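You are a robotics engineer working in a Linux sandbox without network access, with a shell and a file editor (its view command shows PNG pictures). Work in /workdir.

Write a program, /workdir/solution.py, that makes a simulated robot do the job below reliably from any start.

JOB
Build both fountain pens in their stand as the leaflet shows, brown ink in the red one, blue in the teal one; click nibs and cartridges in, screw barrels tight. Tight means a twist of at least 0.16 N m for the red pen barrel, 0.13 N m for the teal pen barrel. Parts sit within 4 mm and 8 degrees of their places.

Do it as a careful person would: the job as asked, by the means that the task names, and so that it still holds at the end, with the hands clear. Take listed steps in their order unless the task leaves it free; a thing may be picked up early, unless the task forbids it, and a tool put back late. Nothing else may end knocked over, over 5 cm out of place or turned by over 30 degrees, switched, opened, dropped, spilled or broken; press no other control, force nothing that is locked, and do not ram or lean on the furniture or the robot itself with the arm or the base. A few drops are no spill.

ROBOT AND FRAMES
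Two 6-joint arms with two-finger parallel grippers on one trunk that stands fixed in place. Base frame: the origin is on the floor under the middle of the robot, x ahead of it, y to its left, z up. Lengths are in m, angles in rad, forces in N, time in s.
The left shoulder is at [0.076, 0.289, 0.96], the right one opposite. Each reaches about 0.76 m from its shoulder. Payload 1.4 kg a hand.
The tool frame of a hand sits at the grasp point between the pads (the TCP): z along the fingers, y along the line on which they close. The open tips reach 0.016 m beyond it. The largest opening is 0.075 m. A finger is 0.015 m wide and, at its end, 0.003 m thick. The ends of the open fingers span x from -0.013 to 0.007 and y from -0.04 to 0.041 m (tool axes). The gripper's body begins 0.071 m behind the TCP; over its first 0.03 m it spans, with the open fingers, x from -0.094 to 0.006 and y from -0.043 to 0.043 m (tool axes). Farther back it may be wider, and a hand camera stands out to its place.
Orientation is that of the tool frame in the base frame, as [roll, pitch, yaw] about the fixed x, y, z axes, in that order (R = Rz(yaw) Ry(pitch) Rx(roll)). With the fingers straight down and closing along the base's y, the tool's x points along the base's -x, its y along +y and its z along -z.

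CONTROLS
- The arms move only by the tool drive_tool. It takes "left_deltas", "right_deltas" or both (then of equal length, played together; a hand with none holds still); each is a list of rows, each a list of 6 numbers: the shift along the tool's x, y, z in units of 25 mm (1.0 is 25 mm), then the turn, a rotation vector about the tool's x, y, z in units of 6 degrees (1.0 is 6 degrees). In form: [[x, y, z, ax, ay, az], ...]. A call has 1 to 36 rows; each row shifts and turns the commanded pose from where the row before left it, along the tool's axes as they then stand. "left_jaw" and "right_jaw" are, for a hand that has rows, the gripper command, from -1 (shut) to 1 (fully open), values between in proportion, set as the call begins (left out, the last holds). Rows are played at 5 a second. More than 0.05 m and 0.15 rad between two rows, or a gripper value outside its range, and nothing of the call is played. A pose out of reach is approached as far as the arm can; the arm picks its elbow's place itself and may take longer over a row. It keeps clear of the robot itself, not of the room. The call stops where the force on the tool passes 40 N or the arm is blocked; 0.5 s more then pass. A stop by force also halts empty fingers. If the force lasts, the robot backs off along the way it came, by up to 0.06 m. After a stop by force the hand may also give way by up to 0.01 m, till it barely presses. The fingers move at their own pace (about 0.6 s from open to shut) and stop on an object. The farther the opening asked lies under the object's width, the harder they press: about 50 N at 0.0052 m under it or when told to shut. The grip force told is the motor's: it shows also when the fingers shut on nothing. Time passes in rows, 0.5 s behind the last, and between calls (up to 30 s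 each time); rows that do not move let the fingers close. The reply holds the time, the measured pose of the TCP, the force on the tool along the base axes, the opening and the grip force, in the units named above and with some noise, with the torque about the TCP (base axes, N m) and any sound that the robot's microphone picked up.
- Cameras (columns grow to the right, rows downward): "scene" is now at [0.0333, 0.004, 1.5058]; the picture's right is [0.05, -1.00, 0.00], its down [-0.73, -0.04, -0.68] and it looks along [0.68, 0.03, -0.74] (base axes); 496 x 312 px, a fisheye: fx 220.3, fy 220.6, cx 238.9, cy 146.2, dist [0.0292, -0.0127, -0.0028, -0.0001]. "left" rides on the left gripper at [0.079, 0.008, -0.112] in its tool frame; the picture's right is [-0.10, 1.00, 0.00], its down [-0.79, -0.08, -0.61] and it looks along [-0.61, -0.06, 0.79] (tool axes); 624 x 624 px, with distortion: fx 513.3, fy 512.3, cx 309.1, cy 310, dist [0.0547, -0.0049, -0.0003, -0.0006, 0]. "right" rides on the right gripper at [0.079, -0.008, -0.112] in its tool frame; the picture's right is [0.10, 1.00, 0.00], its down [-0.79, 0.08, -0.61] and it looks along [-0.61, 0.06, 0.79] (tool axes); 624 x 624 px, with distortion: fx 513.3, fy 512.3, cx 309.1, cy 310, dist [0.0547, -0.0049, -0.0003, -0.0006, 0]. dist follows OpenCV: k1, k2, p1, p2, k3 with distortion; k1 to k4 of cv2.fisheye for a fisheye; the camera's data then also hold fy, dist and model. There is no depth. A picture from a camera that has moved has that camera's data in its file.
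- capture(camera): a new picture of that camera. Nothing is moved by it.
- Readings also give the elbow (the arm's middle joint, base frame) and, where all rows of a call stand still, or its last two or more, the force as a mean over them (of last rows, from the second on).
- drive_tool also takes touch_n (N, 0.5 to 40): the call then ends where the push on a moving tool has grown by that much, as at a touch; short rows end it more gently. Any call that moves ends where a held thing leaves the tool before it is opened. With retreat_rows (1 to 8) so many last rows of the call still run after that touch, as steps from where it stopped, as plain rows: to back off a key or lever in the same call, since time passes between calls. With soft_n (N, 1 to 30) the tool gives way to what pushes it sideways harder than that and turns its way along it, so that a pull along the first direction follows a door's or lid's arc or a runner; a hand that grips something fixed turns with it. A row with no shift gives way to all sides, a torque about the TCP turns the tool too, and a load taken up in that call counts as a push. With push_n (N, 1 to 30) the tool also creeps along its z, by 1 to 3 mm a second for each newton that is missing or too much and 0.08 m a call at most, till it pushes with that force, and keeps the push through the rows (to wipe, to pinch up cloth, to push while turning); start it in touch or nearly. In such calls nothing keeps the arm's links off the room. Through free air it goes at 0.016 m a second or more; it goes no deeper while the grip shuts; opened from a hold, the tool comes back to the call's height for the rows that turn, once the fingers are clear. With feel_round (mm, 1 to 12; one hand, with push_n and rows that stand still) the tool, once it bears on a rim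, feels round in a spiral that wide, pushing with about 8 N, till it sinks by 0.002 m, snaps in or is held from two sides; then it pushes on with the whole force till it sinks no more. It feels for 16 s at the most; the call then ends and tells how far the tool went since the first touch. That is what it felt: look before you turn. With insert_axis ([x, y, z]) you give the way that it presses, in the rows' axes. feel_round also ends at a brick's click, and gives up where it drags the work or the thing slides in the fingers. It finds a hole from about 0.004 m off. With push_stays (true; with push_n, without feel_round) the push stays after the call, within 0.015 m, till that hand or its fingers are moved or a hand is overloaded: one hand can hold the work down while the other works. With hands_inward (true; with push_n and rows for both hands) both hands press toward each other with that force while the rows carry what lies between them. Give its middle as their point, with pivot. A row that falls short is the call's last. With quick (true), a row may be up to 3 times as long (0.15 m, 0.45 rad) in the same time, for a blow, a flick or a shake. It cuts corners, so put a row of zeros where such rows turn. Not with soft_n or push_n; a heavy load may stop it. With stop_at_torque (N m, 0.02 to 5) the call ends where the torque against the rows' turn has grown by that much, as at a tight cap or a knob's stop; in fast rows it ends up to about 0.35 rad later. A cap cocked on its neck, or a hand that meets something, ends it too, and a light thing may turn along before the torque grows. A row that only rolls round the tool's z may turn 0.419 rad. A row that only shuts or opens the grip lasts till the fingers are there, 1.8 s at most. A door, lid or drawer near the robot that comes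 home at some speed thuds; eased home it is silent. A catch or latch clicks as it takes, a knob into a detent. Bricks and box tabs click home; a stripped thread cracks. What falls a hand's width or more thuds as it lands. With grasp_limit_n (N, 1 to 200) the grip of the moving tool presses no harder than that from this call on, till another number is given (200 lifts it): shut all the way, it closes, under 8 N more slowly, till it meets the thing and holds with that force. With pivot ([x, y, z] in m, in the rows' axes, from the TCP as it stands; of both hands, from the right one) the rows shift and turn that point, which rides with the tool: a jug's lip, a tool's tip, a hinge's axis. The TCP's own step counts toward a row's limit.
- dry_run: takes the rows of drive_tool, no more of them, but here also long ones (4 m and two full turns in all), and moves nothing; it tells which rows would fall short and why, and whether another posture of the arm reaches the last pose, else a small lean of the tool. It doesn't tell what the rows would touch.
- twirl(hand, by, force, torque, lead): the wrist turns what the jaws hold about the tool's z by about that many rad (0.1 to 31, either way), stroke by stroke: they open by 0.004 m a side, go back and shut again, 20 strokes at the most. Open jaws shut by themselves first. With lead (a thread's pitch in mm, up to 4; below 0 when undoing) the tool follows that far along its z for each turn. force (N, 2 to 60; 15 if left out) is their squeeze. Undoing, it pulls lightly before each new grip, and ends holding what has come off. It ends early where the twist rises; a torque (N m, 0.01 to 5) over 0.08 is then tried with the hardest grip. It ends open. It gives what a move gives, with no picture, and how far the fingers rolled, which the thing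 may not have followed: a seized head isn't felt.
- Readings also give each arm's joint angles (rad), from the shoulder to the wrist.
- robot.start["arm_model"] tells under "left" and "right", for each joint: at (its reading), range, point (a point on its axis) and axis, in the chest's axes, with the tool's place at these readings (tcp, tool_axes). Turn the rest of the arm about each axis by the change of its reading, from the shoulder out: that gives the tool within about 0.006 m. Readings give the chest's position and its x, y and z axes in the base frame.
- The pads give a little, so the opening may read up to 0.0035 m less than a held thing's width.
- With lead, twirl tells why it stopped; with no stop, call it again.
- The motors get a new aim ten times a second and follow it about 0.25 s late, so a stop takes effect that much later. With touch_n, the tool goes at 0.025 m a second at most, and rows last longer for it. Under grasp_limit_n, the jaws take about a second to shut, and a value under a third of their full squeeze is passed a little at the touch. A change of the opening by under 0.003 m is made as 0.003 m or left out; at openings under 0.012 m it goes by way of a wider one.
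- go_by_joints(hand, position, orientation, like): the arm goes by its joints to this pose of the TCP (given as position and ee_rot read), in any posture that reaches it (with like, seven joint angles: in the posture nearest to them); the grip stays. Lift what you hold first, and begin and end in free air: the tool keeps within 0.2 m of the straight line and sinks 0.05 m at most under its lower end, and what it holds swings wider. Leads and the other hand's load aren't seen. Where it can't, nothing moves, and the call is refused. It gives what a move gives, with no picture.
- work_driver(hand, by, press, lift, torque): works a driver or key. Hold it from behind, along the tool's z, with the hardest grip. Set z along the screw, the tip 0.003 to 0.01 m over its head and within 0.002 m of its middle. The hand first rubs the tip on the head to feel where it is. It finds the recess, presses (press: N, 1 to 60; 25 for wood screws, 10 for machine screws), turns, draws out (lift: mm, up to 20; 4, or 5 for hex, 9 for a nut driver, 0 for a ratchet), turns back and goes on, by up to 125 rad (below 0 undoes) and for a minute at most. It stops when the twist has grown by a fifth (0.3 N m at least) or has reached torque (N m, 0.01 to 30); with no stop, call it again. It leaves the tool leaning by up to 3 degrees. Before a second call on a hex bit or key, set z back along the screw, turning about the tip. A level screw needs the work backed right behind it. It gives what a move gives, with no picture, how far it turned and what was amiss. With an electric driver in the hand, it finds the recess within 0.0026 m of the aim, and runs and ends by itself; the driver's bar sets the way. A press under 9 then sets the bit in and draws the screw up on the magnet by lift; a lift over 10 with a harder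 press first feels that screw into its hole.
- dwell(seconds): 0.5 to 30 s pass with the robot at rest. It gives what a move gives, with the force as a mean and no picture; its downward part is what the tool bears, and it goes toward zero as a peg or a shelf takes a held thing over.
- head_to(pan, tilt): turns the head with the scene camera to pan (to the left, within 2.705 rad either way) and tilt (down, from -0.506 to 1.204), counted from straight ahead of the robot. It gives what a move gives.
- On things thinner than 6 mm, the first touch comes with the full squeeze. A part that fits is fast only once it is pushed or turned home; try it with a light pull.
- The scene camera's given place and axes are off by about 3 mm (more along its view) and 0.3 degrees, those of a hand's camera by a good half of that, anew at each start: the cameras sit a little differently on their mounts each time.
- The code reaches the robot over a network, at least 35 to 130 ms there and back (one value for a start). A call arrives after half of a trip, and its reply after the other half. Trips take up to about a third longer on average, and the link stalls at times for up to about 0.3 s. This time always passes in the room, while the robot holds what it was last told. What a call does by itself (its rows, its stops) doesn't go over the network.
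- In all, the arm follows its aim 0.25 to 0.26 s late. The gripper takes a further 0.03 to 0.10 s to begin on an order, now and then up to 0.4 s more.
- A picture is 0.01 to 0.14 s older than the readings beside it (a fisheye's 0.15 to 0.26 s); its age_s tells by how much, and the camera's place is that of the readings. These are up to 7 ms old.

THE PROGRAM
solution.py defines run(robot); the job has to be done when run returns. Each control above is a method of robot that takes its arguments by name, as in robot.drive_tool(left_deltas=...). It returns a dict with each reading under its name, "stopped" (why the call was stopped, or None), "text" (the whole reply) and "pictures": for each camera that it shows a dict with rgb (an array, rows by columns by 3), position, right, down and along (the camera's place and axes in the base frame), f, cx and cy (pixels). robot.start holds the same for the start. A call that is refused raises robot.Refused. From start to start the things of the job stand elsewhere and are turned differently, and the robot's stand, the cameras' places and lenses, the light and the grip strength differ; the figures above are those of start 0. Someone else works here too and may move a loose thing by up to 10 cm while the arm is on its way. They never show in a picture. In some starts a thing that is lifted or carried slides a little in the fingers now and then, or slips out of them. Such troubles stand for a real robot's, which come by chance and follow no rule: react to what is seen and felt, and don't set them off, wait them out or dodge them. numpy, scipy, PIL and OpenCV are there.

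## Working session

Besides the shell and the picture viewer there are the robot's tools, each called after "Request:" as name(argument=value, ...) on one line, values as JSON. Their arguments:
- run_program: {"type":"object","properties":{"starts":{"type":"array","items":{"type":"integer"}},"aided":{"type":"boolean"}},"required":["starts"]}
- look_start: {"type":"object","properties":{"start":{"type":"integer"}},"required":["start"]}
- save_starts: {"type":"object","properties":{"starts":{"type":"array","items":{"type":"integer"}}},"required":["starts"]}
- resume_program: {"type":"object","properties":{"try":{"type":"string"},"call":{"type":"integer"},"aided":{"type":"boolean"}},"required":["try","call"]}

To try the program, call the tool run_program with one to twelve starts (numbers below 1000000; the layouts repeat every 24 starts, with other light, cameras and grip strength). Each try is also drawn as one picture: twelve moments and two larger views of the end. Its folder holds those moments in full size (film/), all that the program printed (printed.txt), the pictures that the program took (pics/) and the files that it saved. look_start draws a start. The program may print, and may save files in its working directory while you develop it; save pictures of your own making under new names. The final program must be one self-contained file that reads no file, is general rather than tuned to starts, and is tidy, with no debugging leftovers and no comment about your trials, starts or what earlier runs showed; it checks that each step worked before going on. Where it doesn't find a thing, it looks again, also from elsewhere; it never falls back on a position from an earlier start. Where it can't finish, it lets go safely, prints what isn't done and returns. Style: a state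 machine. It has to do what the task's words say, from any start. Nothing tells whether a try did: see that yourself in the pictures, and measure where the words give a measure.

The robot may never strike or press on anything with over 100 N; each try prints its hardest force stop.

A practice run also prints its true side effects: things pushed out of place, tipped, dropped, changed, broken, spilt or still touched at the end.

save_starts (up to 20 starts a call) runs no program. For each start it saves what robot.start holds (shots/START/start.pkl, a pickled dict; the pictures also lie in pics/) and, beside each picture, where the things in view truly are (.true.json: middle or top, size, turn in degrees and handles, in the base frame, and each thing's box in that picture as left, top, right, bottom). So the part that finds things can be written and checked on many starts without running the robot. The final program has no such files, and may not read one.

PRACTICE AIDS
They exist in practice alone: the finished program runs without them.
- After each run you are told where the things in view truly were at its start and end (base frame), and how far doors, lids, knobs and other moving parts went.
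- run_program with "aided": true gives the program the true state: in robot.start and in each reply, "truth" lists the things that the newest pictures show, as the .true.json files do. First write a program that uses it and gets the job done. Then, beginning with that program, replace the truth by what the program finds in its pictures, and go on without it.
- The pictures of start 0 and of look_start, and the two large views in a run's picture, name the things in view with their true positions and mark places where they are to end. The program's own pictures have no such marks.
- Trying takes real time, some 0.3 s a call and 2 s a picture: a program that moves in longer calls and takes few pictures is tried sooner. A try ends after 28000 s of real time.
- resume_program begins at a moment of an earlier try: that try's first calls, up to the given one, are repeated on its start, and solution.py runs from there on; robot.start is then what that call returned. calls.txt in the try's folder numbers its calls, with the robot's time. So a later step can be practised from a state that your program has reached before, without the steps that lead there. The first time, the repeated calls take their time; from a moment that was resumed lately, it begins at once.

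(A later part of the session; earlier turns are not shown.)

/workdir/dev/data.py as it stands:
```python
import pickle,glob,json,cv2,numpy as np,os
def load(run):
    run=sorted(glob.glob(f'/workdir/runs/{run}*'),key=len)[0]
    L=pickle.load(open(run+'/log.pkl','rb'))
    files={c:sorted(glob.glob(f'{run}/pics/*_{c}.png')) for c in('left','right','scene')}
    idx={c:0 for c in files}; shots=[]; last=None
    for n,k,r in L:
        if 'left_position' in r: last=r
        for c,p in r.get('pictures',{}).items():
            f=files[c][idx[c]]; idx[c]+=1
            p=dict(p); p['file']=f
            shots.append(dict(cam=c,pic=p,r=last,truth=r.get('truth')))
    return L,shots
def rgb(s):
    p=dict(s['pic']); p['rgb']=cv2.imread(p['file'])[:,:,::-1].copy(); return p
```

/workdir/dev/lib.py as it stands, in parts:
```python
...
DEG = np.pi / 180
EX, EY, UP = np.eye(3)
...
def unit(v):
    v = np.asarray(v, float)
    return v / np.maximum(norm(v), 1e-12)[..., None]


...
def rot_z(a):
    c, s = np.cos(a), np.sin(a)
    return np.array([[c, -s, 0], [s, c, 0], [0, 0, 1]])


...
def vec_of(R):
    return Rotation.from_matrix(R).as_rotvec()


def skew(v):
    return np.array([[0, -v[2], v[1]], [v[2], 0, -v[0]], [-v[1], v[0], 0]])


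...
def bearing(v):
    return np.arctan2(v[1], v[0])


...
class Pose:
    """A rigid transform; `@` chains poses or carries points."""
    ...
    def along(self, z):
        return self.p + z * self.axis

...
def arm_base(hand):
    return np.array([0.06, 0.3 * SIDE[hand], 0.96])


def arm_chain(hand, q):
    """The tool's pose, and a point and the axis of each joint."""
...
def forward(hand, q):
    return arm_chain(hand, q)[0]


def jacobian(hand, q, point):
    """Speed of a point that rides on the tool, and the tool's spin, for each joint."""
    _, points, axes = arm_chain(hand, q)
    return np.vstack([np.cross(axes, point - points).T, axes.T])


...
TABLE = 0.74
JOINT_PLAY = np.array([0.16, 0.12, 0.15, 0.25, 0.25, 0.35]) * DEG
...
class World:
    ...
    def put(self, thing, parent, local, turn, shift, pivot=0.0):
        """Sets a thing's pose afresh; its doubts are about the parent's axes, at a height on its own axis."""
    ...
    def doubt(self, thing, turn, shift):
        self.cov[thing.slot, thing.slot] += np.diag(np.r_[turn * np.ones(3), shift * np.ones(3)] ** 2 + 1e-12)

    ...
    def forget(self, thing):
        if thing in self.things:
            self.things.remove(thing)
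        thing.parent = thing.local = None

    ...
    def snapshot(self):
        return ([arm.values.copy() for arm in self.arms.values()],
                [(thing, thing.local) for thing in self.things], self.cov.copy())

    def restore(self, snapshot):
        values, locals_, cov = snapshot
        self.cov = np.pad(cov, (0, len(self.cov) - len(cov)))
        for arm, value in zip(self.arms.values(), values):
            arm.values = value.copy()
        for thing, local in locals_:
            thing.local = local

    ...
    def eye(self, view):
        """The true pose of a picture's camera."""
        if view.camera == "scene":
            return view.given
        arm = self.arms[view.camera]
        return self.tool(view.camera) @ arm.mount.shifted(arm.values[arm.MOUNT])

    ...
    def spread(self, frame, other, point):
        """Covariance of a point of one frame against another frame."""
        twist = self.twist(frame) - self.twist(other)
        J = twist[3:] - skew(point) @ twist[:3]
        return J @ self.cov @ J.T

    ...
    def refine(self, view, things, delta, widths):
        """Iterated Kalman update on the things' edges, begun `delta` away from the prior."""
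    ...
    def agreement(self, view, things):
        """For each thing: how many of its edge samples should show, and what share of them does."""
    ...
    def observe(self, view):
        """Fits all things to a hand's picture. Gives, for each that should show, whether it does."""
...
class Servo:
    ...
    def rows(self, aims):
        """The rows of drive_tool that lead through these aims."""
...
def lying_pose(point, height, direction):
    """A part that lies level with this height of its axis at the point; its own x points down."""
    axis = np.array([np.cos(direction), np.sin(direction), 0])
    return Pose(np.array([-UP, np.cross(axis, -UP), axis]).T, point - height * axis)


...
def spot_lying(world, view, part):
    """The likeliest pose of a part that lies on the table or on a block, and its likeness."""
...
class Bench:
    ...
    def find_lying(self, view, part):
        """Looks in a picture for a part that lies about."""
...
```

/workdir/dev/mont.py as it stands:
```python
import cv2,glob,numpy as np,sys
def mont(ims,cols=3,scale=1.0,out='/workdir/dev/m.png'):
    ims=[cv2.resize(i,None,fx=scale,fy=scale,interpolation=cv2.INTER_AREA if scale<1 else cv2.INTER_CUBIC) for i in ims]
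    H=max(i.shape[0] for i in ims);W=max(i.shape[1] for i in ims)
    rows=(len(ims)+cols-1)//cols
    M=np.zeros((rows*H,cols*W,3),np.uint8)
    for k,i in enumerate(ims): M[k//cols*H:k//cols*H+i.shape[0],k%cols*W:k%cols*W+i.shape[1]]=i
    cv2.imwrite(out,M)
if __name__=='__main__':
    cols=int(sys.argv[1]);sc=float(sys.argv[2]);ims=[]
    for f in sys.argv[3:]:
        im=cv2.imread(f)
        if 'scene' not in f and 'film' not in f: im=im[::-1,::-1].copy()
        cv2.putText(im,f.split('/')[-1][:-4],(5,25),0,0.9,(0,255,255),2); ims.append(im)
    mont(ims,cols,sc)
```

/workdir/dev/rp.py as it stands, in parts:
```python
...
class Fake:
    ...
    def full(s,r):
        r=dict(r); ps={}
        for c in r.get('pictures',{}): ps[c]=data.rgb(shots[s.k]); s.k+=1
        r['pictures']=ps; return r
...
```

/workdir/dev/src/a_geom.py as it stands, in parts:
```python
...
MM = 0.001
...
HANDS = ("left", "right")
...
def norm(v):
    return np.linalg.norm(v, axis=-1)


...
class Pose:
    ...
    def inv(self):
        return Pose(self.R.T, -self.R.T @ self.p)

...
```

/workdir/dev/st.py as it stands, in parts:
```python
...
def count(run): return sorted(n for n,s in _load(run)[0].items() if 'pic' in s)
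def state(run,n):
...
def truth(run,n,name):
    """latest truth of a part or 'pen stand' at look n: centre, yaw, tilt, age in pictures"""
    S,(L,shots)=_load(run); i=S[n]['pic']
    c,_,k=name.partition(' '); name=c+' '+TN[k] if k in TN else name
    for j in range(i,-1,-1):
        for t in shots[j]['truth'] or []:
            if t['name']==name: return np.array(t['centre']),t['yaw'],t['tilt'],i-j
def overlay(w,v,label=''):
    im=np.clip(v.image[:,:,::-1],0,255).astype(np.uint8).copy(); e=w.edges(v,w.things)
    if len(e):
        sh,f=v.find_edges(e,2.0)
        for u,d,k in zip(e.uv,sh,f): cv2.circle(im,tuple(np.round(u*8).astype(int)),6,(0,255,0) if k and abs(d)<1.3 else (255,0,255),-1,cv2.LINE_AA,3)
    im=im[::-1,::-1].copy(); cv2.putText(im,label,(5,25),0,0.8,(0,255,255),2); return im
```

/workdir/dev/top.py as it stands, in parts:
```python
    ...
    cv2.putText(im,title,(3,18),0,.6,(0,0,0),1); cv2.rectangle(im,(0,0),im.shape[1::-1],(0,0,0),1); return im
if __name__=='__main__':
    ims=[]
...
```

```bash
cd /workdir/dev; cat src/b2_parts.py; grep -n "def \|^class " src/b1_shapes.py; cat > t.py <<'E'
from st import *
import lib
for run,ns,name in(('020_start21',(50,51,52,53),'teal nib section'),('020_start2',(44,45,46,47,48,51,52,53,54),'teal nib section'),('020_start14',(27,28,29,30,31,32,33,34,35),'red nib section'),('020_start14',(36,37,38),'teal nib section')):
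    for n in ns:
        w,b,v=state(run,n); p=b.N[name]; w.forget(p); w.observe(v)
        sc,pose=spot_lying(w,v,p); T=truth(run,n,name)
        ok=b.find_lying(v,p)
        print(run,n,'%.2f'%sc,pose and ((pose.along(.031)-T[0])*1e3,round(bearing(pose.axis)/DEG)),ok,'%.2f'%getattr(p,'share',0),ok and ((w.pose(p).along(.031)-T[0])*1e3,round(bearing(w.pose(p).axis)/DEG)),T[1])
E
python3 t.py
```

```text
def cap_shape(colour):
    return Lathe([(0, 0, colour), (7, 0, colour), (8, 1, colour), (8, 53, colour), (8, 60, GOLD),
                  (7.2, 60, GOLD), (5.9, 58.5, GOLD), (5.9, 15, BLACK), (0, 15, BLACK)])


def nib_shape(colour):
    return Lathe([(0, 0, HIDDEN), (3, 6, HIDDEN), (3.6, 21, HIDDEN), (4.8, 21, BLACK), (5.6, 39, BLACK),
                  (7.8, 39, colour), (7.8, 51.5, colour), (5.3, 51.5, colour), (5.3, 62, GOLD), (4, 62, GOLD),
                  (4, 50, BROWN), (0, 50, BROWN)])


def cartridge_shape(colour):
    return Lathe([(0, 0, colour), (2.5, 0, colour), (3.5, 2, colour), (3.5, 37, colour), (2.5, 38, colour),
                  (0, 38, colour)])


def barrel_shape(colour):
    return Lathe([(0, 40, BLACK), (6, 40, BLACK), (6, 0, BLACK), (8, 0, colour), (8, 40, colour),
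                  (6.7, 68, colour), (6.3, 70.5, GOLD), (4.5, 74, GOLD), (0, 74, GOLD)])


SOCKET_X = {RED: 45 * MM, TEAL: -45 * MM}
STAND = Block((160, 75, 32), GREY, [(45, 16, RED), (45, 8.4, BLACK), (-45, 16, TEAL), (-45, 8.4, BLACK)])
HOLDER = Block((190, 60, 46), WOOD, [])
PEG = Lathe([(0, 0, HIDDEN), (5, 0, HIDDEN), (5, 20, HIDDEN), (0, 20, HIDDEN)])
LEAFLET = Convex([(x * MM, y * MM, z * MM) for y in (-210, 210)
                  for x, z in ((-97, 0), (-97, 4), (54, 265), (97, 0))])


def mirrored(corners, sign):
    return np.array(corners, float) * [MM, sign * MM, MM]


# A finger's pieces lie on the +y side of its pad; the other finger is their mirror image.
FINGER_PIECES = (
    [(7, 0, 16), (7, 2.8, 16), (-5, 0, 16), (-5, 2.8, 16),
     (7.5, 0, -13), (7.5, 8, -13), (-29, 0, -13), (-29, 8, -13)],
    [(7.5, 0, -13), (7.5, 8, -13), (-29, 0, -13), (-29, 8, -13),
     (8, 3, -42), (8, 20, -42), (-61, 3, -42), (-61, 20, -42)],
    [(8, 3, -42), (8, 20, -42), (-61, 3, -42), (-61, 20, -42), (-94, 4, -53), (-94, 24, -53),
     (8, 4, -68), (8, 28, -68), (-94, 4, -68), (-94, 24, -68)],
)
FINGER_OUTLINE = np.array([(-21.4, 0, -5), (-4.8, 0, 15.2), (6.5, 2.1, 17), (6.5, 7.9, -12.6), (6.5, 16, -32)]) * MM
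FINGERS = {sign: [Convex(mirrored(piece, sign)) for piece in FINGER_PIECES] for sign in (1, -1)}
PALM = [Convex(box_corners((-94, 9), (-44, 44), (-88, -62)) * MM),
        Convex(box_corners((-92, -15), (-30, 30), (-200, -88)) * MM)]
CAMERA_BODY = [Convex(box_corners((70, 104), (-22, 22), (-140, -106)) * MM),
               Convex(box_corners((-15, 75), (-14, 14), (-128, -114)) * MM)]


def hand_solids(tool, gap, with_camera=True):
    solids = [(piece, tool @ Pose(p=(0, sign * gap / 2, 0))) for sign in (1, -1) for piece in FINGERS[sign]]
    return solids + [(piece, tool) for piece in PALM + (CAMERA_BODY if with_camera else [])]


def cast_all(solids, eye, rays):
    """Distance, colour and index of the first solid that each ray meets."""
    depth = np.full(len(rays), np.inf)
    colour = np.full(len(rays), UNKNOWN)
    index = np.full(len(rays), -1)
    for i, (shape, pose) in enumerate(solids):
        centre = pose @ shape.centre - eye
        near = np.flatnonzero(centre @ centre - (rays @ centre) ** 2 < shape.bound ** 2)
        if len(near):
            t, c = shape.cast(pose.inv() @ eye, rays[near] @ pose.R)
            first = t < depth[near]
            near = near[first]
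            depth[near], colour[near], index[near] = t[first], c[first], i
    return depth, colour, index


9:class Lathe:
12:    def __init__(self, profile):
24:    def radius_at(self, z):
29:    def colour_at(self, z):
34:    def area_of(self, colour):
38:    def cast(self, eye, rays):
57:    def edges(self, eye, step):
78:    def distance(self, points):
84:    def balls(self):
90:def circle(centre, radius, step):
95:class Convex:
98:    def __init__(self, corners, colour=HIDDEN):
106:    def cast(self, eye, rays):
114:    def distance(self, points):
117:    def wire(self, step):
127:    def skin(self, step):
138:    def balls(self):
144:def box_corners(x, y, z):
148:class Block(Convex):
151:    def __init__(self, size, colour, discs):
157:    def cast(self, eye, rays):
165:    def edges(self, eye, step):
181:    def distance(self, points):
020_start21 50 0.62 (array([-0.61, -0.26, -0.2 ]), -120) True 0.79 (array([ 1.41,  2.33, -0.25]), -119) -32.0
020_start21 51 0.55 (array([ 8.75, 19.08, -0.2 ]), -120) False 0.30 False -32.0
020_start21 52 0.57 (array([ 9.03, 18.27, -0.2 ]), -120) False 0.33 False -32.0
020_start21 53 0.63 (array([ 4.23,  2.97, -0.2 ]), -130) True 0.85 (array([ 2.25,  4.67, -0.21]), -120) -32.0
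020_start2 44 0.62 (array([ 27.94, -17.77,  -0.2 ]), 135) False 0.22 False -48.0
020_start2 45 0.59 (array([ 27.56, -15.67,  -0.2 ]), 135) False 0.25 False -48.0
020_start2 46 0.62 (array([ 25.71, -14.23,  -0.2 ]), 135) False 0.32 False -48.0
020_start2 47 0.62 (array([ 24.79, -14.46,  -0.2 ]), 135) False 0.26 False -48.0
020_start2 48 0.61 (array([ 24.94, -15.19,  -0.2 ]), 135) True 0.44 (array([ 19.46, -11.6 ,  -0.23]), 130) -48.0
020_start2 51 0.54 (array([ 26.2 , -16.16,  -0.2 ]), 135) False 0.24 False -48.0
020_start2 52 0.59 (array([ 25.43, -14.08,  -0.2 ]), 135) False 0.24 False -48.0
020_start2 53 0.60 (array([ 25.02, -13.7 ,  -0.2 ]), 135) False 0.26 False -48.0
020_start2 54 0.63 (array([ 21.69, -11.27,  -0.2 ]), 135) False 0.22 False -48.0
020_start14 27 0.56 (array([ 5.74,  7.71, -0.2 ]), -160) False 0.23 False -73.0
020_start14 28 0.63 (array([ 6.29,  6.08, -0.2 ]), -160) False 0.29 False -73.0
020_start14 29 0.59 (array([ 4.55,  8.45, -0.2 ]), -160) False 0.24 False -73.0
020_start14 30 0.58 (array([ 5.33,  7.67, -0.2 ]), -160) False 0.24 False -73.0
020_start14 31 0.59 (array([ 5.47,  7.27, -0.2 ]), -160) False 0.27 False -73.0
020_start14 32 0.58 (array([ 4.28,  6.7 , -0.2 ]), -160) False 0.27 False -73.0
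020_start14 33 0.63 (array([ 4.86,  6.58, -0.2 ]), -160) False 0.19 False -73.0
020_start14 34 0.63 (array([ 4.69,  6.4 , -0.2 ]), -160) False 0.25 False -73.0
020_start14 35 0.63 (array([ 4.57,  7.54, -0.2 ]), -160) False 0.23 False -73.0
020_start14 36 0.69 (array([-2.05,  6.24, -0.2 ]), 175) False 0.30 False -7.0
020_start14 37 0.68 (array([-1.75,  5.92, -0.2 ]), 175) False 0.26 False -7.0
020_start14 38 0.70 (array([-6.36,  6.23, -0.2 ]), 175) True 0.38 (array([-7.9 ,  6.61, -0.23]), 175) -7.0
```

```bash
cd /workdir/dev; cat > t.py <<'E'
from st import *
from mont import mont
ims=[]
for run,n,name,off in(('020_start2',44,'teal nib section',180),('020_start2',45,'teal nib section',180),('020_start21',51,'teal nib section',-90)):
    w,b,v=state(run,n); p=b.N[name]; w.forget(p); w.observe(v); T=truth(run,n,name)
    print(T,[(t.name,w.pose(t).p*1e3) for t in [b.stand]+b.holders],[t['centre'] for t in b.shot['truth'] if 'holder' in t['name'] or 'stand' in t['name']])
    e=w.eye(v); print('eye',e.p*1e3,(e.p-v.given.p)*1e3,vec_of(e.R@v.given.R.T)/DEG, unit(T[0]-e.p))
    w.put(p,None,lying_pose(T[0],.031,(T[1]+off)*DEG),0,0); ims.append(overlay(w,v))
    print(np.sqrt(np.diag(w.spread(v.camera,None,T[0])))*1e3)
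mont(ims,3,0.8)
E
python3 t.py
```

```text
(array([0.48, 0.11, 0.75]), -48.0, 90, 0) [('stand', array([444.14, -74.53, 740.  ])), ('holder', array([ 457.97, -229.2 ,  740.  ])), ('holder', array([485.35, 194.35, 740.  ]))] [[0.428, -0.063, 0.756], [0.463, 0.205, 0.772], [0.447, -0.216, 0.772]]
eye [388.95 202.61 887.98] [  5.95 -14.39  -7.82] [-3.63 -2.95  3.46] [ 0.47 -0.5  -0.73]
[0.81 0.79 0.81]
(array([0.48, 0.11, 0.75]), -48.0, 90, 0) [('stand', array([444.9 , -68.92, 740.  ])), ('holder', array([ 445.63, -217.88,  740.  ])), ('holder', array([483.13, 197.34, 740.  ]))] [[0.428, -0.063, 0.756], [0.463, 0.205, 0.772], [0.447, -0.216, 0.772]]
eye [365.24 226.37 874.81] [  6.44 -13.03  -5.99] [-3.46 -2.57  3.16] [ 0.55 -0.57 -0.61]
[1.1  1.49 0.8 ]
(array([0.35, 0.  , 0.75]), -32.0, 90, 0) [('stand', array([446.17,  24.77, 740.  ])), ('holder', array([ 426.6 , -195.92,  740.  ])), ('holder', array([443.91, 241.24, 740.  ]))] [[0.444, 0.015, 0.756], [0.417, -0.204, 0.772], [0.448, 0.23, 0.772]]
eye [ 262.25 -158.95  849.41] [ 1.25 14.25  5.51] [-0.17 -4.45  0.89] [ 0.4   0.78 -0.48]
[0.79 0.9  0.35]
```

View /workdir/dev/m.png

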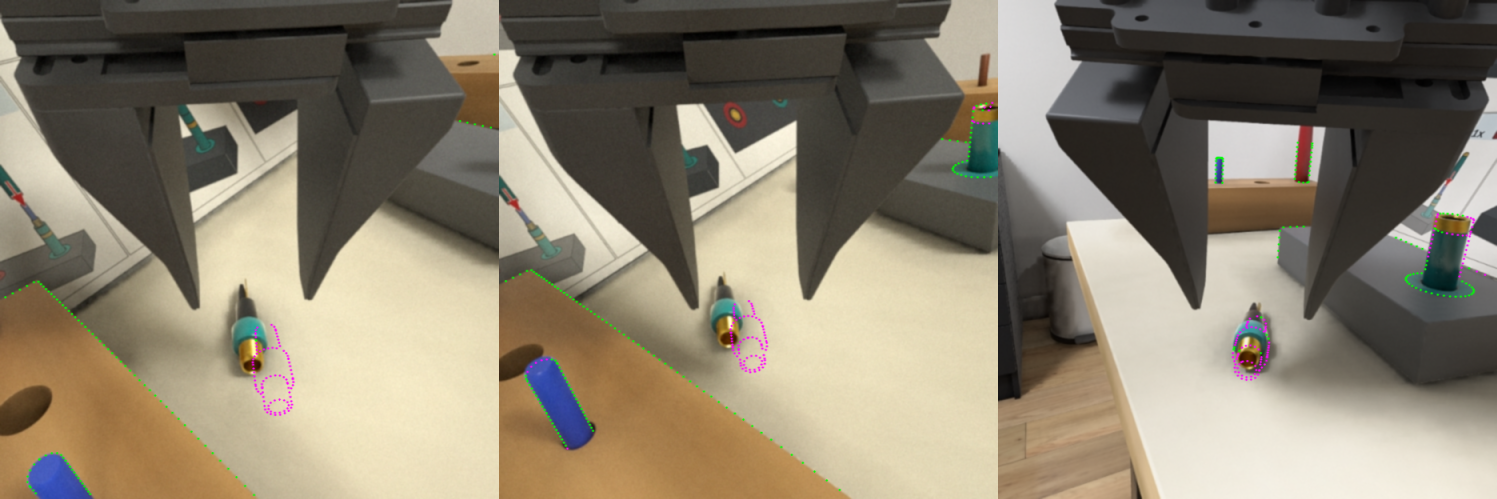

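```bash
cd /workdir/dev; cat > t.py <<'E'
from st import *
import sys
for run in sys.argv[1:]:
    print(run)
    ns=count(run)
    for n in ns[1::max(1,len(ns)//16)]:
        w,b,v=state(run,n); T=truth(run,n,'pen stand'); P=w.pose(b.stand)
        s=np.sqrt(np.diag(w.cov)[b.stand.slot])
        print(n,v.camera[0],(P.p-T[0])[:2]*1e3,'%.1f'%((bearing(P.R[:,0])/DEG-T[1])%360-180),'sd',s[3:5]*1e3,' L',(w.arms['left'].values[:6]/DEG).round(1),'R',(w.arms['right'].values[:6]/DEG).round(1))
    for h in HANDS:
        a=w.arms[h]; print(h,'sag',a.values[a.SAG]/DEG,'lash',a.values[a.LASH]/DEG,'mount',a.values[a.MOUNT]/MM)
E
python3 t.py 020_start2 020_start21; sed -n 95,188p src/a_geom.py
```

```text
020_start2
2 l [-0.84  0.88] 0.1 sd [8. 8.]  L [-0.1 -1.1  1.4 -4.7 -1.3  3.1] R [0. 0. 0. 0. 0. 0.]
8 r [11.61 -9.54] -0.1 sd [2.19 2.04]  L [ 0.5 -0.6  0.1 -4.2 -0.   5.2] R [-2.1  0.2 -0.9 -0.1 -0.6 -1.4]
14 r [12.4  -9.77] -0.3 sd [2.17 1.97]  L [ 0.4 -0.2 -0.5 -4.1 -0.2  4.8] R [-2.1  0.  -0.6 -0.5 -0.5 -1. ]
20 r [16.08 -9.08] -0.8 sd [1.06 1.21]  L [ 0.4 -0.  -1.2 -3.3 -0.4  4.5] R [-1.7  0.3 -0.7 -1.4  0.1 -0.2]
26 r [15.7  -9.87] -1.2 sd [0.98 1.16]  L [ 0.5  0.1 -1.5 -2.9 -0.4  4.3] R [-1.8 -0.2 -0.1 -1.8  0.2  0.1]
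32 r [ 14.89 -10.77] -1.5 sd [0.83 0.98]  L [ 0.7  0.8 -1.5 -2.6 -0.5  4.2] R [-1.8 -0.6  0.3 -2.2  0.3  0.4]
38 l [ 14.52 -11.26] -1.5 sd [0.62 0.79]  L [ 0.7  0.8 -1.6 -2.6 -0.4  4.2] R [-1.9 -0.7  0.4 -2.3  0.4  0.4]
44 l [ 16.13 -11.43] -1.2 sd [0.54 0.77]  L [ 0.7  0.8 -1.5 -2.6 -0.4  4.2] R [-1.8 -0.8  0.2 -2.3  0.4  0.4]
50 l [ 14.7  -15.21] -0.4 sd [1.79 2.94]  L [ 0.6  0.7 -1.3 -2.9 -0.4  4.3] R [-1.7 -0.8  0.2 -2.3  0.4  0.3]
56 r [11.49 -9.64] -1.4 sd [1.33 1.49]  L [ 0.6  0.6 -0.9 -3.2 -0.4  4.4] R [-1.5 -0.8  0.3 -2.3  0.4  0.3]
62 l [13.27 -9.1 ] -1.3 sd [0.57 0.77]  L [ 0.6  0.4 -0.9 -3.1 -0.4  4.5] R [-1.5 -0.8  0.1 -2.3  0.4  0.3]
68 l [13.56 -9.  ] -1.2 sd [0.53 0.71]  L [ 0.6  0.4 -0.9 -3.1 -0.3  4.5] R [-1.5 -0.8  0.1 -2.3  0.4  0.3]
74 l [-0.09 -1.89] -0.1 sd [8. 8.]  L [ 0.6  0.3 -0.6 -3.4 -0.3  4.6] R [-1.5 -0.8  0.  -2.3  0.4  0.3]
80 r [13.97 -7.61] -0.6 sd [0.54 0.65]  L [ 0.6  0.3 -0.8 -3.4 -0.3  4.6] R [-1.5 -0.9  0.2 -2.2  0.4  0.3]
86 l [11.78 -7.09] -0.4 sd [1.48 1.54]  L [ 0.6  0.3 -0.8 -3.4 -0.3  4.6] R [-1.4 -1.   0.4 -2.2  0.4  0.3]
92 r [ 0.16 -0.12] 0.1 sd [8. 8.]  L [ 0.6  0.5 -1.  -3.5 -0.3  4.4] R [-1.6 -1.   0.6 -2.2  0.4  0.3]
98 l [11.97 -7.54] -0.4 sd [1.44 1.51]  L [ 0.6  0.4 -0.9 -3.5 -0.3  4.4] R [-1.5 -1.1  0.8 -2.2  0.4  0.3]
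left sag [ 0.    0.04  0.73 -4.67  2.64 -0.11] lash [ 0.08  0.02 -0.02 -0.02 -0.07 -0.02] mount [ 1.95  0.02 -0.22]
right sag [ 0.    1.84 -2.19  9.03  0.39 -0.03] lash [ 0.11 -0.05  0.02 -0.19 -0.19 -0.01] mount [ 2.57  1.41 -3.43]
020_start21
2 l [-3.98 -0.25] -0.6 sd [8. 8.]  L [-0.7  0.1  0.1  1.6 -2.2  1.7] R [0. 0. 0. 0. 0. 0.]
6 r [-5.9  -3.87] 0.1 sd [3.74 4.25]  L [-0.8 -0.2  0.2  1.6 -2.   1.8] R [0. 0. 0. 0. 0. 0.]
10 r [0.61 1.56] 0.9 sd [2.2  2.62]  L [-1.8  0.1 -0.3  1.8 -2.   1.7] R [ 1.5 -1.4  0.8 -2.2  2.9 -0.2]
14 r [0.91 1.75] 0.8 sd [2.15 2.56]  L [-1.9  0.1 -0.3  1.7 -2.1  1.5] R [ 1.5 -1.4  0.9 -2.4  3.  -0.1]
18 r [1.11 3.56] 0.8 sd [1.61 1.97]  L [-2.1  0.  -0.1  1.6 -2.1  1.4] R [ 1.9 -1.6  1.1 -3.   3.1  0.3]
22 r [2.87 5.88] 1.0 sd [1.39 1.75]  L [-2.5  0.1 -0.2  1.6 -2.   1.4] R [ 2.4 -1.2  0.4 -2.9  3.5  0.4]
26 r [3.08 6.13] 1.1 sd [1.37 1.72]  L [-2.5  0.1 -0.2  1.6 -2.   1.4] R [ 2.5 -1.2  0.4 -2.9  3.6  0.3]
30 r [4.05 7.68] 1.3 sd [1.23 1.53]  L [-2.7  0.1 -0.3  1.6 -2.1  1.3] R [ 2.6 -1.   0.  -2.9  3.5 -0. ]
34 r [4.12 7.98] 1.4 sd [1.09 1.4 ]  L [-2.8  0.2 -0.2  1.6 -2.1  1.4] R [ 2.6 -0.9 -0.  -3.   3.4 -0.2]
38 l [4.13 7.85] 1.4 sd [1.06 1.37]  L [-2.8  0.1 -0.2  1.6 -2.1  1.4] R [ 2.6 -0.9  0.  -3.   3.4 -0.2]
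42 l [2.76 9.18] 1.4 sd [1.11 1.43]  L [-2.8  0.   0.1  1.6 -2.   1.5] R [ 2.7 -1.   0.2 -3.1  3.4 -0.2]
46 l [1.61 9.6 ] 1.3 sd [0.88 1.24]  L [-2.9 -0.1  0.6  1.5 -2.   1.5] R [ 2.8 -1.   0.1 -3.   3.4 -0.2]
50 l [1.65 8.9 ] 1.3 sd [0.83 1.17]  L [-2.8  0.2  0.7  1.5 -2.   1.5] R [ 2.8 -0.9  0.1 -3.   3.4 -0.2]
54 l [4.3  7.16] -0.2 sd [2.49 2.52]  L [-2.8  0.3  0.4  1.5 -2.   1.4] R [ 2.7 -0.9  0.1 -3.   3.4 -0.1]
58 r [4.12 6.9 ] -0.1 sd [1.95 1.58]  L [-2.8  0.2  0.5  1.4 -2.   1.4] R [ 2.8 -0.9  0.1 -3.1  3.4 -0.1]
62 r [3.17 8.49] 1.5 sd [0.97 1.08]  L [-2.9  0.2  0.5  1.4 -2.   1.4] R [ 2.7 -0.9  0.1 -3.1  3.4 -0.1]
66 r [3.24 8.56] 1.6 sd [0.91 1.04]  L [-2.9  0.2  0.3  1.5 -2.   1.4] R [ 2.7 -0.9  0.1 -3.1  3.4 -0.2]
70 l [3.35 8.76] 1.6 sd [0.88 1.02]  L [-2.9  0.2  0.3  1.5 -2.   1.4] R [ 2.7 -0.9  0.1 -3.1  3.4 -0.2]
left sag [ 0.    0.07  0.6   2.17 -0.6   0.04] lash [ 0.15  0.01  0.01 -0.1  -0.07  0.01] mount [-1.38 -0.11  1.95]
right sag [ 0.    1.07 -0.46  5.38 -0.89 -0.02] lash [ 0.12 -0.04  0.   -0.06 -0.06 -0.  ] mount [-1.    2.56 -2.54]
        self.R = np.eye(3) if R is None else np.array(R, float)
        self.p = np.array(p, float)

    def __matmul__(self, other):
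        if isinstance(other, Pose):
            return Pose(self.R @ other.R, self.R @ other.p + self.p)
        return np.asarray(other, float) @ self.R.T + self.p

    @property
    def axis(self):
        return self.R[:, 2]

    def along(self, z):
        return self.p + z * self.axis

    def inv(self):
        return Pose(self.R.T, -self.R.T @ self.p)

    def shifted(self, v):
        return Pose(self.R, self.p + v)

    def turned(self, R, about):
        return Pose(R @ self.R, about + R @ (self.p - about))

    def toward(self, other, share):
        turn = rot_vec(share * vec_of(self.R.T @ other.R))
        return Pose(self.R @ turn, self.p + share * (other.p - self.p))


def tool_axes(heading, tilt, lean=0.0):
    """Fingers down with the camera behind them, then tilted to point along the heading."""
    return rot_z(heading) @ rot_x(lean) @ rot_y(np.pi - tilt)


def arm_base(hand):
    return np.array([0.06, 0.3 * SIDE[hand], 0.96])


def arm_chain(hand, q):
    """The tool's pose, and a point and the axis of each joint."""
    s = SIDE[hand]
    R = rot_z(-s * q[0])
    shoulder = arm_base(hand) + 0.02 * R[:, 0]
    pitch = R[:, 1]
    R = R @ rot_y(q[1])
    elbow = shoulder + UPPER_ARM * R[:, 2]
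    R = R @ rot_y(q[2] - np.pi / 2)
    knuckle = elbow + R @ FOREARM
    R = R @ rot_y(q[3])
    wrist = knuckle + WRIST_LINK * R[:, 0]
    sway = s * R[:, 2]
    R = R @ rot_z(s * (q[4] - np.pi / 2)) @ rot_x(-s * q[5]) @ rot_y(np.pi / 2)
    points = np.array([arm_base(hand), shoulder, elbow, knuckle, wrist, wrist])
    axes = np.array([-s * UP, pitch, pitch, pitch, sway, -s * R[:, 2]])
    return Pose(R, wrist + R @ WRIST_TO_TCP), points, axes


def forward(hand, q):
    return arm_chain(hand, q)[0]


def jacobian(hand, q, point):
    """Speed of a point that rides on the tool, and the tool's spin, for each joint."""
    _, points, axes = arm_chain(hand, q)
    return np.vstack([np.cross(axes, point - points).T, axes.T])


def inverse(hand, pose):
    """Joint angles for a tool pose, or None if it is too far away."""
    s = SIDE[hand]
    wrist = pose.p - pose.R @ WRIST_TO_TCP - arm_base(hand)
    yaw = bearing(wrist)
    M = rot_z(-yaw) @ pose.R @ rot_y(-np.pi / 2)
    sway = np.arcsin(np.clip(M[1, 0], -1, 1))
    pitch = np.arctan2(-M[2, 0], M[0, 0])
    N = rot_z(-sway) @ rot_y(-pitch) @ M
    roll = np.arctan2(N[2, 1], N[1, 1])
    r = np.hypot(wrist[0], wrist[1]) - 0.02 - WRIST_LINK * np.cos(pitch)
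    z = wrist[2] + WRIST_LINK * np.sin(pitch)
    a, b, d = UPPER_ARM, norm(FOREARM), np.hypot(r, z)
    if not 0.1 < d < a + b - 1e-4:
        return None
    q1 = np.pi / 2 - np.arctan2(z, r) - np.arccos((a * a + d * d - b * b) / (2 * a * d))
    q2 = np.pi - np.arccos((a * a + b * b - d * d) / (2 * a * b)) + np.arctan2(FOREARM[2], FOREARM[0])
    return np.array([-s * yaw, q1, q2, pitch - q1 - q2 + np.pi / 2, np.pi / 2 + s * sway, -s * roll])


def joint_margin(q):
    """How far the joints are from their nearest end; a straight elbow counts as one."""
    if q is None:
        return -1.0
    return min((q - JOINT_LOW).min(), (JOINT_HIGH - q).min(), 0.5 * (q[2] - JOINT_LOW[2]))
```

```bash
cd /workdir/dev; cat > id0.py <<'E'
"""per look and block: the block's pose in the camera and its information -> id_RUN.pkl"""
from st import *
import sys
for run in sys.argv[1:]:
    out=[]
    for n in count(run):
        w,b,v=state(run,n); seen=w.observe(v); a=w.arms[v.camera]
        held=any(p.parent==v.camera for p in b.parts)
        for t in [b.stand]+b.holders:
            if not seen.get(t) or t.share<0.75: continue
            snap=w.snapshot()
            w.cov=np.eye(len(w.cov))*1e-14; w.doubt(t,3*DEG,10*MM)
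            cov=w.refine(v,[t],np.zeros(len(w.cov)),(3,2,2)); c,sh=w.agreement(v,[t])[t]
            P=w.pose(t); C=cov[t.slot,t.slot]
            info=np.linalg.inv(C)-np.linalg.inv(w.cov[t.slot,t.slot])*0.9
            T=[x for x in b.shot['truth'] if x['name']==('pen stand' if t is b.stand else 'pen part holder') and norm(x['centre'][:2]-P.p[:2])<.05]
            if T and c>40 and sh>.75:
                E=w.eye(v); 
                out.append(dict(n=n,hand=v.camera,q=a.q,lash=a.lash,mount=(a.mount.R,a.mount.p),block=t.name+str(int(P.p[1]>0) if t is not b.stand else ''),rel=((E.inv()@P).R,(E.inv()@P).p),R=P.R,info=info,T=T[0],c=c,held=held,mshift=a.values[a.MOUNT].copy()))
            w.restore(snap)
    pickle.dump(out,open(f'id_{run}.pkl','wb')); print(run,len(out))
E
export OMP_NUM_THREADS=1; python3 id0.py 020_start2 020_start0 & python3 id0.py 020_start21 020_start14; wait; sed -n 1,40p src/a_geom.py | grep -n "JOINT_\|UPPER\|FOREARM\|WRIST"
```

```text
020_start21 52
020_start14 65
020_start2 86
020_start0 33
27:UPPER_ARM = 0.264
28:FOREARM = np.array([0.245, 0.0, 0.06])
29:WRIST_LINK = 0.074
30:WRIST_TO_TCP = np.array([0.044, 0.0, 0.1663])
31:JOINT_LOW = np.array([-2.583, -1.536, 0.24, -1.536, 0.035, -2.059])
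32:JOINT_HIGH = np.array([3.019, 2.059, 3.054, 1.536, 3.107, 2.059])
```

```bash
cd /workdir/dev; cat > id1.py <<'E'
from st import *
from scipy.optimize import least_squares
import sys
RUNS=sys.argv[1:] or ['020_start2','020_start0','020_start21','020_start14']
D={r:pickle.load(open(f'id_{r}.pkl','rb')) for r in RUNS}
def lever(h,q):
    tool,pts,ax=arm_chain(h,q); return np.cross(ax,tool@[-0.04,0,-0.1]-pts)@-UP
def cols(h,d,opts):
    """twist columns (spin, speed at origin) with sigmas and names"""
    q=d['q']; J=jacobian(h,q+d.get('dq',0),np.zeros(3)); J=np.vstack([J[3:],J[:3]]); lv=lever(h,q); side=np.tanh(lv/.015); side[0]=d['lash']
    C=[(J,np.array([1.2,1.2,1.5,2.5,2.5,2.5])*DEG*opts.get('k',1),'off'),(J*lv,np.array([.01,1.5,2.5,5,5,5])*DEG*opts.get('ks',1),'sag'),(J*side,np.full(6,.25*DEG),'lash')]
    tool=forward(h,q+d.get('dq',0)); E=tool@Pose(*d['mount'])
    C.append((np.vstack([np.zeros((3,3)),tool.R]),np.full(3,2.2*MM),'mount'))
    rot=lambda R,p:np.vstack([R,skew(p)@R])
    if 'mrot' in opts: C.append((rot(tool.R,E.p),np.full(3,opts['mrot']*DEG),'mrot'))
    if 'base' in opts: C.append((np.vstack([np.zeros((3,3)),np.eye(3)]),np.full(3,opts['base']*MM),'base'))
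    if 'btilt' in opts: C.append((rot(np.eye(3)[:,:2],arm_base(h)),np.full(2,opts['btilt']*DEG),'btilt'))
    if 'scale' in opts: C.append((J*(q-[0,.5,1.4,.6,1.57,0]),np.full(6,opts['scale']),'scale'))
    if 'sin' in opts: C.append((np.hstack([J*np.sin(q),J*np.cos(q)]),np.full(12,opts['sin']*DEG),'sin'))
    if 'sin2' in opts: C.append((np.hstack([J*np.sin(2*q),J*np.cos(2*q)]),np.full(12,opts['sin2']*DEG),'sin2'))
    if 'link' in opts:
        _,p,ax=arm_chain(h,q); L=np.array([unit(p[i+1]-p[i]) for i in(1,2,3)]).T
        C.append((np.vstack([np.zeros((3,3)),L]),np.full(3,opts['link']*MM),'link'))
    return C,J,E
def solve(run,opts,free=False,show=False):
    ds=D[run]; blocks=sorted({d['block'] for d in ds})
    for d in ds: d['dq']=0
    for it in range(3):
        C0=cols('left',ds[0],opts)[0]; sig=np.concatenate([c[1] for c in C0]); n=len(sig)
        N=2*n+3*len(blocks); A=np.eye(N); g=np.zeros(N); rows=[]
        for d in ds:
            h=d['hand']; C,J,E=cols(h,d,opts); T=d['T']
            yaw=T['yaw']*DEG; yaw+=np.pi*round((bearing(d['R'][:,0])-yaw)/np.pi); B=Pose(rot_z(yaw),[T['centre'][0],T['centre'][1],TABLE])
            P=E@Pose(*d['rel'])
            # residual: block true - block as seen, at the block's origin
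            r=np.r_[vec_of(B.R@P.R.T),B.p-P.p]; M=np.block([[np.eye(3),np.zeros((3,3))],[-skew(P.p),np.eye(3)]])
            H=np.zeros((6,N)); i=HANDS.index(h)*n; H[:,i:i+n]=M@np.hstack([c[0] for c in C])*sig
            r=r+M@J@(d['dq']*np.ones(6))
            k=2*n+3*blocks.index(d['block']); H[[2,3,4],[k,k+1,k+2]]=-np.array([.3*DEG,.3*MM,.3*MM])*(30 if free else 1)
            S=np.linalg.inv(d['info'])*opts.get('vis',1)+(M@J*JOINT_PLAY**2*opts.get('play',1))@(M@J).T
            W=np.linalg.inv(np.linalg.cholesky(S)); rows.append((W@H,W@r,H,r))
        wt=np.ones(len(rows))
        for _ in range(4):
            A=np.eye(N)+sum(u*a.T@a for u,(a,_,_,_) in zip(wt,rows)); x=np.linalg.solve(A,sum(u*a.T@b for u,(a,b,_,_) in zip(wt,rows)))
            chi=np.array([((a@x-b)**2).sum() for a,b,_,_ in rows]); wt=1/(1+chi/25)
        for d in ds:
            C,J,E=cols(d['hand'],d,opts); i=HANDS.index(d['hand'])*n; lv=lever(d['hand'],d['q']); v=x[i:i+n]*sig; side=np.tanh(lv/.015); side[0]=d['lash']
            d['dq']=v[:6]+v[6:12]*lv+v[12:18]*side
    cost=(25*np.log(1+chi/25)).sum()+x@x+np.linalg.slogdet(A)[1]
    if show:
        for j,h in enumerate(HANDS):
            v=x[j*n:j*n+n]*sig; o=0; s=''
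            for c in C0:
                k=len(c[1]); s+=' %s %s'%(c[2],(v[o:o+k]/(MM if c[2] in('mount','base','link') else .01 if c[2]=='scale' else DEG)).round(1)); o+=k
            print('  ',h[0],s)
    k=2*n+3*blocks.index('stand')
    return cost,np.median(chi),x@x,x[k:k+3]*.3*(30 if free else 1),[(d,chi_,r-H@x) for d,chi_,(_,_,H,r) in zip(ds,chi,rows)]
if __name__=='__main__':
  for opts in({},{'k':2},{'ks':3},{'mrot':.2},{'mrot':1},{'base':5},{'btilt':1},{'scale':.02},{'sin':1},{'sin2':.5},{'link':3}):
    R=[solve(r,opts) for r in RUNS]; F=[solve(r,opts,True) for r in RUNS]
    print(opts,'cost',[int(r[0]) for r in R],'med',[round(r[1],1) for r in R],'prior',[int(r[2]) for r in R],'free',[int(r[0]) for r in F],*[f[3].round(0) for f in F])
E
time python3 id1.py
```

```text
{} cost [1181, 214, 381, 729] med [np.float64(4.8), np.float64(1.9), np.float64(2.2), np.float64(7.0)] prior [182, 11, 53, 142] free [520, 236, 322, 533] [ -2.  17. -11.] [ 0.  1. -2.] [1. 7. 6.] [ 1. -9.  2.]
{'k': 2} cost [1159, 228, 383, 738] med [np.float64(4.8), np.float64(1.9), np.float64(2.2), np.float64(7.0)] prior [144, 9, 41, 135] free [528, 250, 326, 543] [ -2.  17. -11.] [ 0.  1. -2.] [1. 7. 7.] [ 1. -9.  2.]
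{'ks': 3} cost [1160, 222, 385, 695] med [np.float64(4.7), np.float64(1.9), np.float64(2.3), np.float64(6.8)] prior [159, 10, 49, 120] free [531, 244, 332, 532] [ -2.  17. -11.] [ 0.  1. -1.] [1. 7. 6.] [ 1. -9.  1.]
{'mrot': 0.2} cost [1131, 214, 379, 614] med [np.float64(4.3), np.float64(1.8), np.float64(2.0), np.float64(4.8)] prior [220, 12, 56, 132] free [459, 236, 320, 493] [ -2.  16. -10.] [-0.  1. -2.] [1. 7. 6.] [ 1. -8.  2.]
{'mrot': 1} cost [1110, 220, 384, 600] med [np.float64(4.3), np.float64(1.8), np.float64(2.0), np.float64(4.8)] prior [200, 10, 53, 107] free [453, 242, 326, 494] [ -2.  16. -10.] [-0.  1. -2.] [1. 7. 6.] [ 1. -8.  1.]
{'base': 5} cost [480, 220, 292, 482] med [np.float64(1.9), np.float64(2.0), np.float64(1.8), np.float64(2.8)] prior [65, 11, 32, 53] free [463, 239, 310, 506] [-1. 12. -5.] [ 0.  2. -1.] [ 0.  5. -0.] [ 1. -6. -1.]
{'btilt': 1} cost [1168, 217, 352, 613] med [np.float64(5.3), np.float64(1.8), np.float64(1.5), np.float64(3.6)] prior [186, 12, 49, 148] free [511, 239, 305, 378] [ -2.  17. -11.] [ 0.  1. -2.] [2. 5. 8.] [  2. -10.   1.]
{'scale': 0.02} cost [1003, 232, 345, 659] med [np.float64(3.8), np.float64(1.9), np.float64(1.7), np.float64(4.1)] prior [126, 10, 36, 162] free [529, 255, 333, 448] [ -2.  18. -12.] [ 0.  0. -2.] [1. 6. 4.] [  1. -11.   1.]
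{'sin': 1} cost [998, 223, 345, 619] med [np.float64(3.4), np.float64(1.6), np.float64(1.7), np.float64(3.3)] prior [138, 17, 38, 168] free [524, 247, 332, 419] [ -2.  18. -13.] [-0.  1. -2.] [1. 6. 4.] [  1. -11.   1.]
{'sin2': 0.5} cost [1004, 215, 345, 601] med [np.float64(3.3), np.float64(1.4), np.float64(1.6), np.float64(3.4)] prior [140, 16, 43, 168] free [514, 239, 333, 402] [ -2.  18. -13.] [-0.  1. -3.] [1. 5. 5.] [  1. -11.   1.]
{'link': 3} cost [690, 218, 346, 695] med [np.float64(2.7), np.float64(2.0), np.float64(1.9), np.float64(5.4)] prior [95, 12, 48, 140] free [497, 239, 315, 533] [-1. 14. -6.] [ 0. -1. -1.] [1. 6. 5.] [ 1. -9. -0.]
real	0m11.878s
user	0m11.488s
sys	0m0.053s
```

```bash
cd /workdir/dev; cat > t.py <<'E'
from id1 import *
for r in RUNS:
    L,_=data.load(r); s=L[0][2]; print(r,s['chest position'],np.round(s['chest axes'],3).ravel(),[ (forward(h,np.delete(s[h+'_joint angles'],2)).p-s[h+'_position'])*1e3 for h in HANDS])
for opts in({'base':8,'mrot':.2},{'base':8,'mrot':.2,'btilt':.7},{'base':8,'mrot':.2,'btilt':.7,'link':2},{'base':8,'mrot':.2,'btilt':.7,'scale':.01},{'base':8,'mrot':.2,'btilt':.7,'sin':.5},{'base':8,'mrot':.2,'btilt':.7,'sin2':.3},{'base':8,'mrot':.2,'btilt':1.5},{'base':8,'mrot':.2,'btilt':.7,'play':.5},{'base':8,'mrot':.2,'btilt':.7,'play':.25}):
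    R=[solve(r,opts,show=opts=={'base':8,'mrot':.2,'btilt':.7}) for r in RUNS]
    print(opts,'cost',[int(r[0]) for r in R],'med',[round(float(r[1]),1) for r in R],'prior',[int(r[2]) for r in R])
E
python3 t.py
```

```text
020_start2 [0.0, -0.0, 0.9601] [1. 0. 0. 0. 1. 0. 0. 0. 1.] [array([-0.26,  0.11, -0.08]), array([-0.23, -0.48, -0.41])]
020_start0 [-0.0002, 0.0001, 0.9601] [1. 0. 0. 0. 1. 0. 0. 0. 1.] [array([ 0.01, -0.21, -0.29]), array([ 0.13,  0.37, -0.05])]
020_start21 [0.0, -0.0001, 0.96] [1. 0. 0. 0. 1. 0. 0. 0. 1.] [array([0.29, 0.  , 0.21]), array([-0.01, -0.05,  0.01])]
020_start14 [-0.0001, 0.0001, 0.96] [1. 0. 0. 0. 1. 0. 0. 0. 1.] [array([-0.08,  0.04, -0.14]), array([-0.22,  0.03, -0.56])]
{'base': 8, 'mrot': 0.2} cost [437, 223, 289, 446] med [1.6, 1.8, 1.6, 2.7] prior [57, 13, 27, 46]
   l  off [-0.2  2.7 -2.3 -3.5 -0.4  4.4] sag [ 0.  -1.6  1.   1.   1.7 -0.1] lash [ 0.1  0.1 -0.1 -0.4 -0.1 -0. ] mount [-0.3  0.9  0.6] mrot [ 0.4 -0.1 -0. ] base [-25.2   5.4   4. ] btilt [ 0.1 -0.4]
   r  off [ 0.2 -0.7  0.3 -2.1  0.4  1.1] sag [ 0.   2.4 -1.   7.1  2.4 -0. ] lash [ 0.1 -0.   0.   0.1  0.1 -0. ] mount [ 2.8  2.1 -2.1] mrot [ 0.2 -0.2 -0. ] base [-8.9 -3.2 -2. ] btilt [ 0.3 -0.9]
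   l  off [-0.8  0.2 -0.3  0.1 -1.4 -2.3] sag [ 0.   0.6  0.9  0.9  2.2 -0. ] lash [ 0.1  0.  -0.   0.   0.2 -0. ] mount [-1.9 -3.4  1.5] mrot [ 0.2 -0.1  0.1] base [-2.6 -0.9 -1.2] btilt [-0.3 -0.4]
   r  off [-0.1  0.3  0.  -0.2  1.2 -0.5] sag [ 0.   0.7 -0.   3.2  0.6  0. ] lash [0.1 0.  0.  0.1 0.1 0. ] mount [3.3 0.  0.4] mrot [-0.  -0.2 -0. ] base [-2.1  3.8  1.4] btilt [ 0.1 -0.4]
   l  off [-0.8  0.5  0.1  2.  -2.5  2. ] sag [ 0.   0.3 -0.1  2.7  2.1  0.1] lash [0.2 0.  0.  0.  0.1 0. ] mount [-3.1 -0.7  1.6] mrot [-0.1 -0.1 -0. ] base [ 5.4  5.2 -5.9] btilt [ 0.2 -1.2]
   r  off [ 1.1  0.6 -0.5 -3.4  3.3 -0.1] sag [0.  1.  1.2 0.9 0.8 0. ] lash [ 0.2  0.  -0.  -0.  -0.   0. ] mount [-0.4  3.1 -2.1] mrot [-0.1 -0.1 -0.1] base [-14.7   0.7   2.5] btilt [ 0.2 -0.9]
   l  off [-0.7  0.8  0.7  2.7 -3.2  0.1] sag [ 0.   0.   0.9  0.1  1.1 -0.2] lash [ 0.1  0.   0.  -0.3  0.2 -0. ] mount [ 2.3  1.2 -3.5] mrot [-0.3  0.3 -0. ] base [15.5  3.8 -4. ] btilt [ 0.2 -1.5]
   r  off [ 0.5 -0.2  0.1  0.   2.3 -1.4] sag [ 0.   0.7  0.3 -1.9 -2.1  0. ] lash [ 0.2 -0.   0.   0.   0.   0. ] mount [ 2.8  0.6 -2.1] mrot [-0.  -0.2 -0. ] base [1.  2.3 0.9] btilt [0.2 0.1]
{'base': 8, 'mrot': 0.2, 'btilt': 0.7} cost [436, 225, 270, 324] med [1.4, 1.8, 1.1, 0.9] prior [58, 14, 30, 34]
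{'base': 8, 'mrot': 0.2, 'btilt': 0.7, 'link': 2} cost [401, 225, 270, 325] med [1.2, 1.6, 1.2, 0.9] prior [56, 16, 30, 36]
{'base': 8, 'mrot': 0.2, 'btilt': 0.7, 'scale': 0.01} cost [414, 233, 275, 339] med [1.3, 1.7, 1.0, 0.9] prior [57, 14, 28, 35]
{'base': 8, 'mrot': 0.2, 'btilt': 0.7, 'sin': 0.5} cost [413, 229, 275, 337] med [1.1, 1.5, 1.0, 0.9] prior [58, 16, 29, 36]
{'base': 8, 'mrot': 0.2, 'btilt': 0.7, 'sin2': 0.3} cost [417, 225, 277, 335] med [1.0, 1.4, 1.0, 0.9] prior [57, 18, 30, 37]
{'base': 8, 'mrot': 0.2, 'btilt': 1.5} cost [439, 228, 271, 325] med [1.4, 1.8, 1.1, 0.9] prior [56, 14, 27, 31]
{'base': 8, 'mrot': 0.2, 'btilt': 0.7, 'play': 0.5} cost [524, 269, 321, 373] med [1.9, 2.1, 1.5, 1.2] prior [65, 19, 33, 37]
{'base': 8, 'mrot': 0.2, 'btilt': 0.7, 'play': 0.25} cost [626, 318, 382, 429] med [2.1, 2.4, 2.0, 1.4] prior [72, 25, 36, 40]
```

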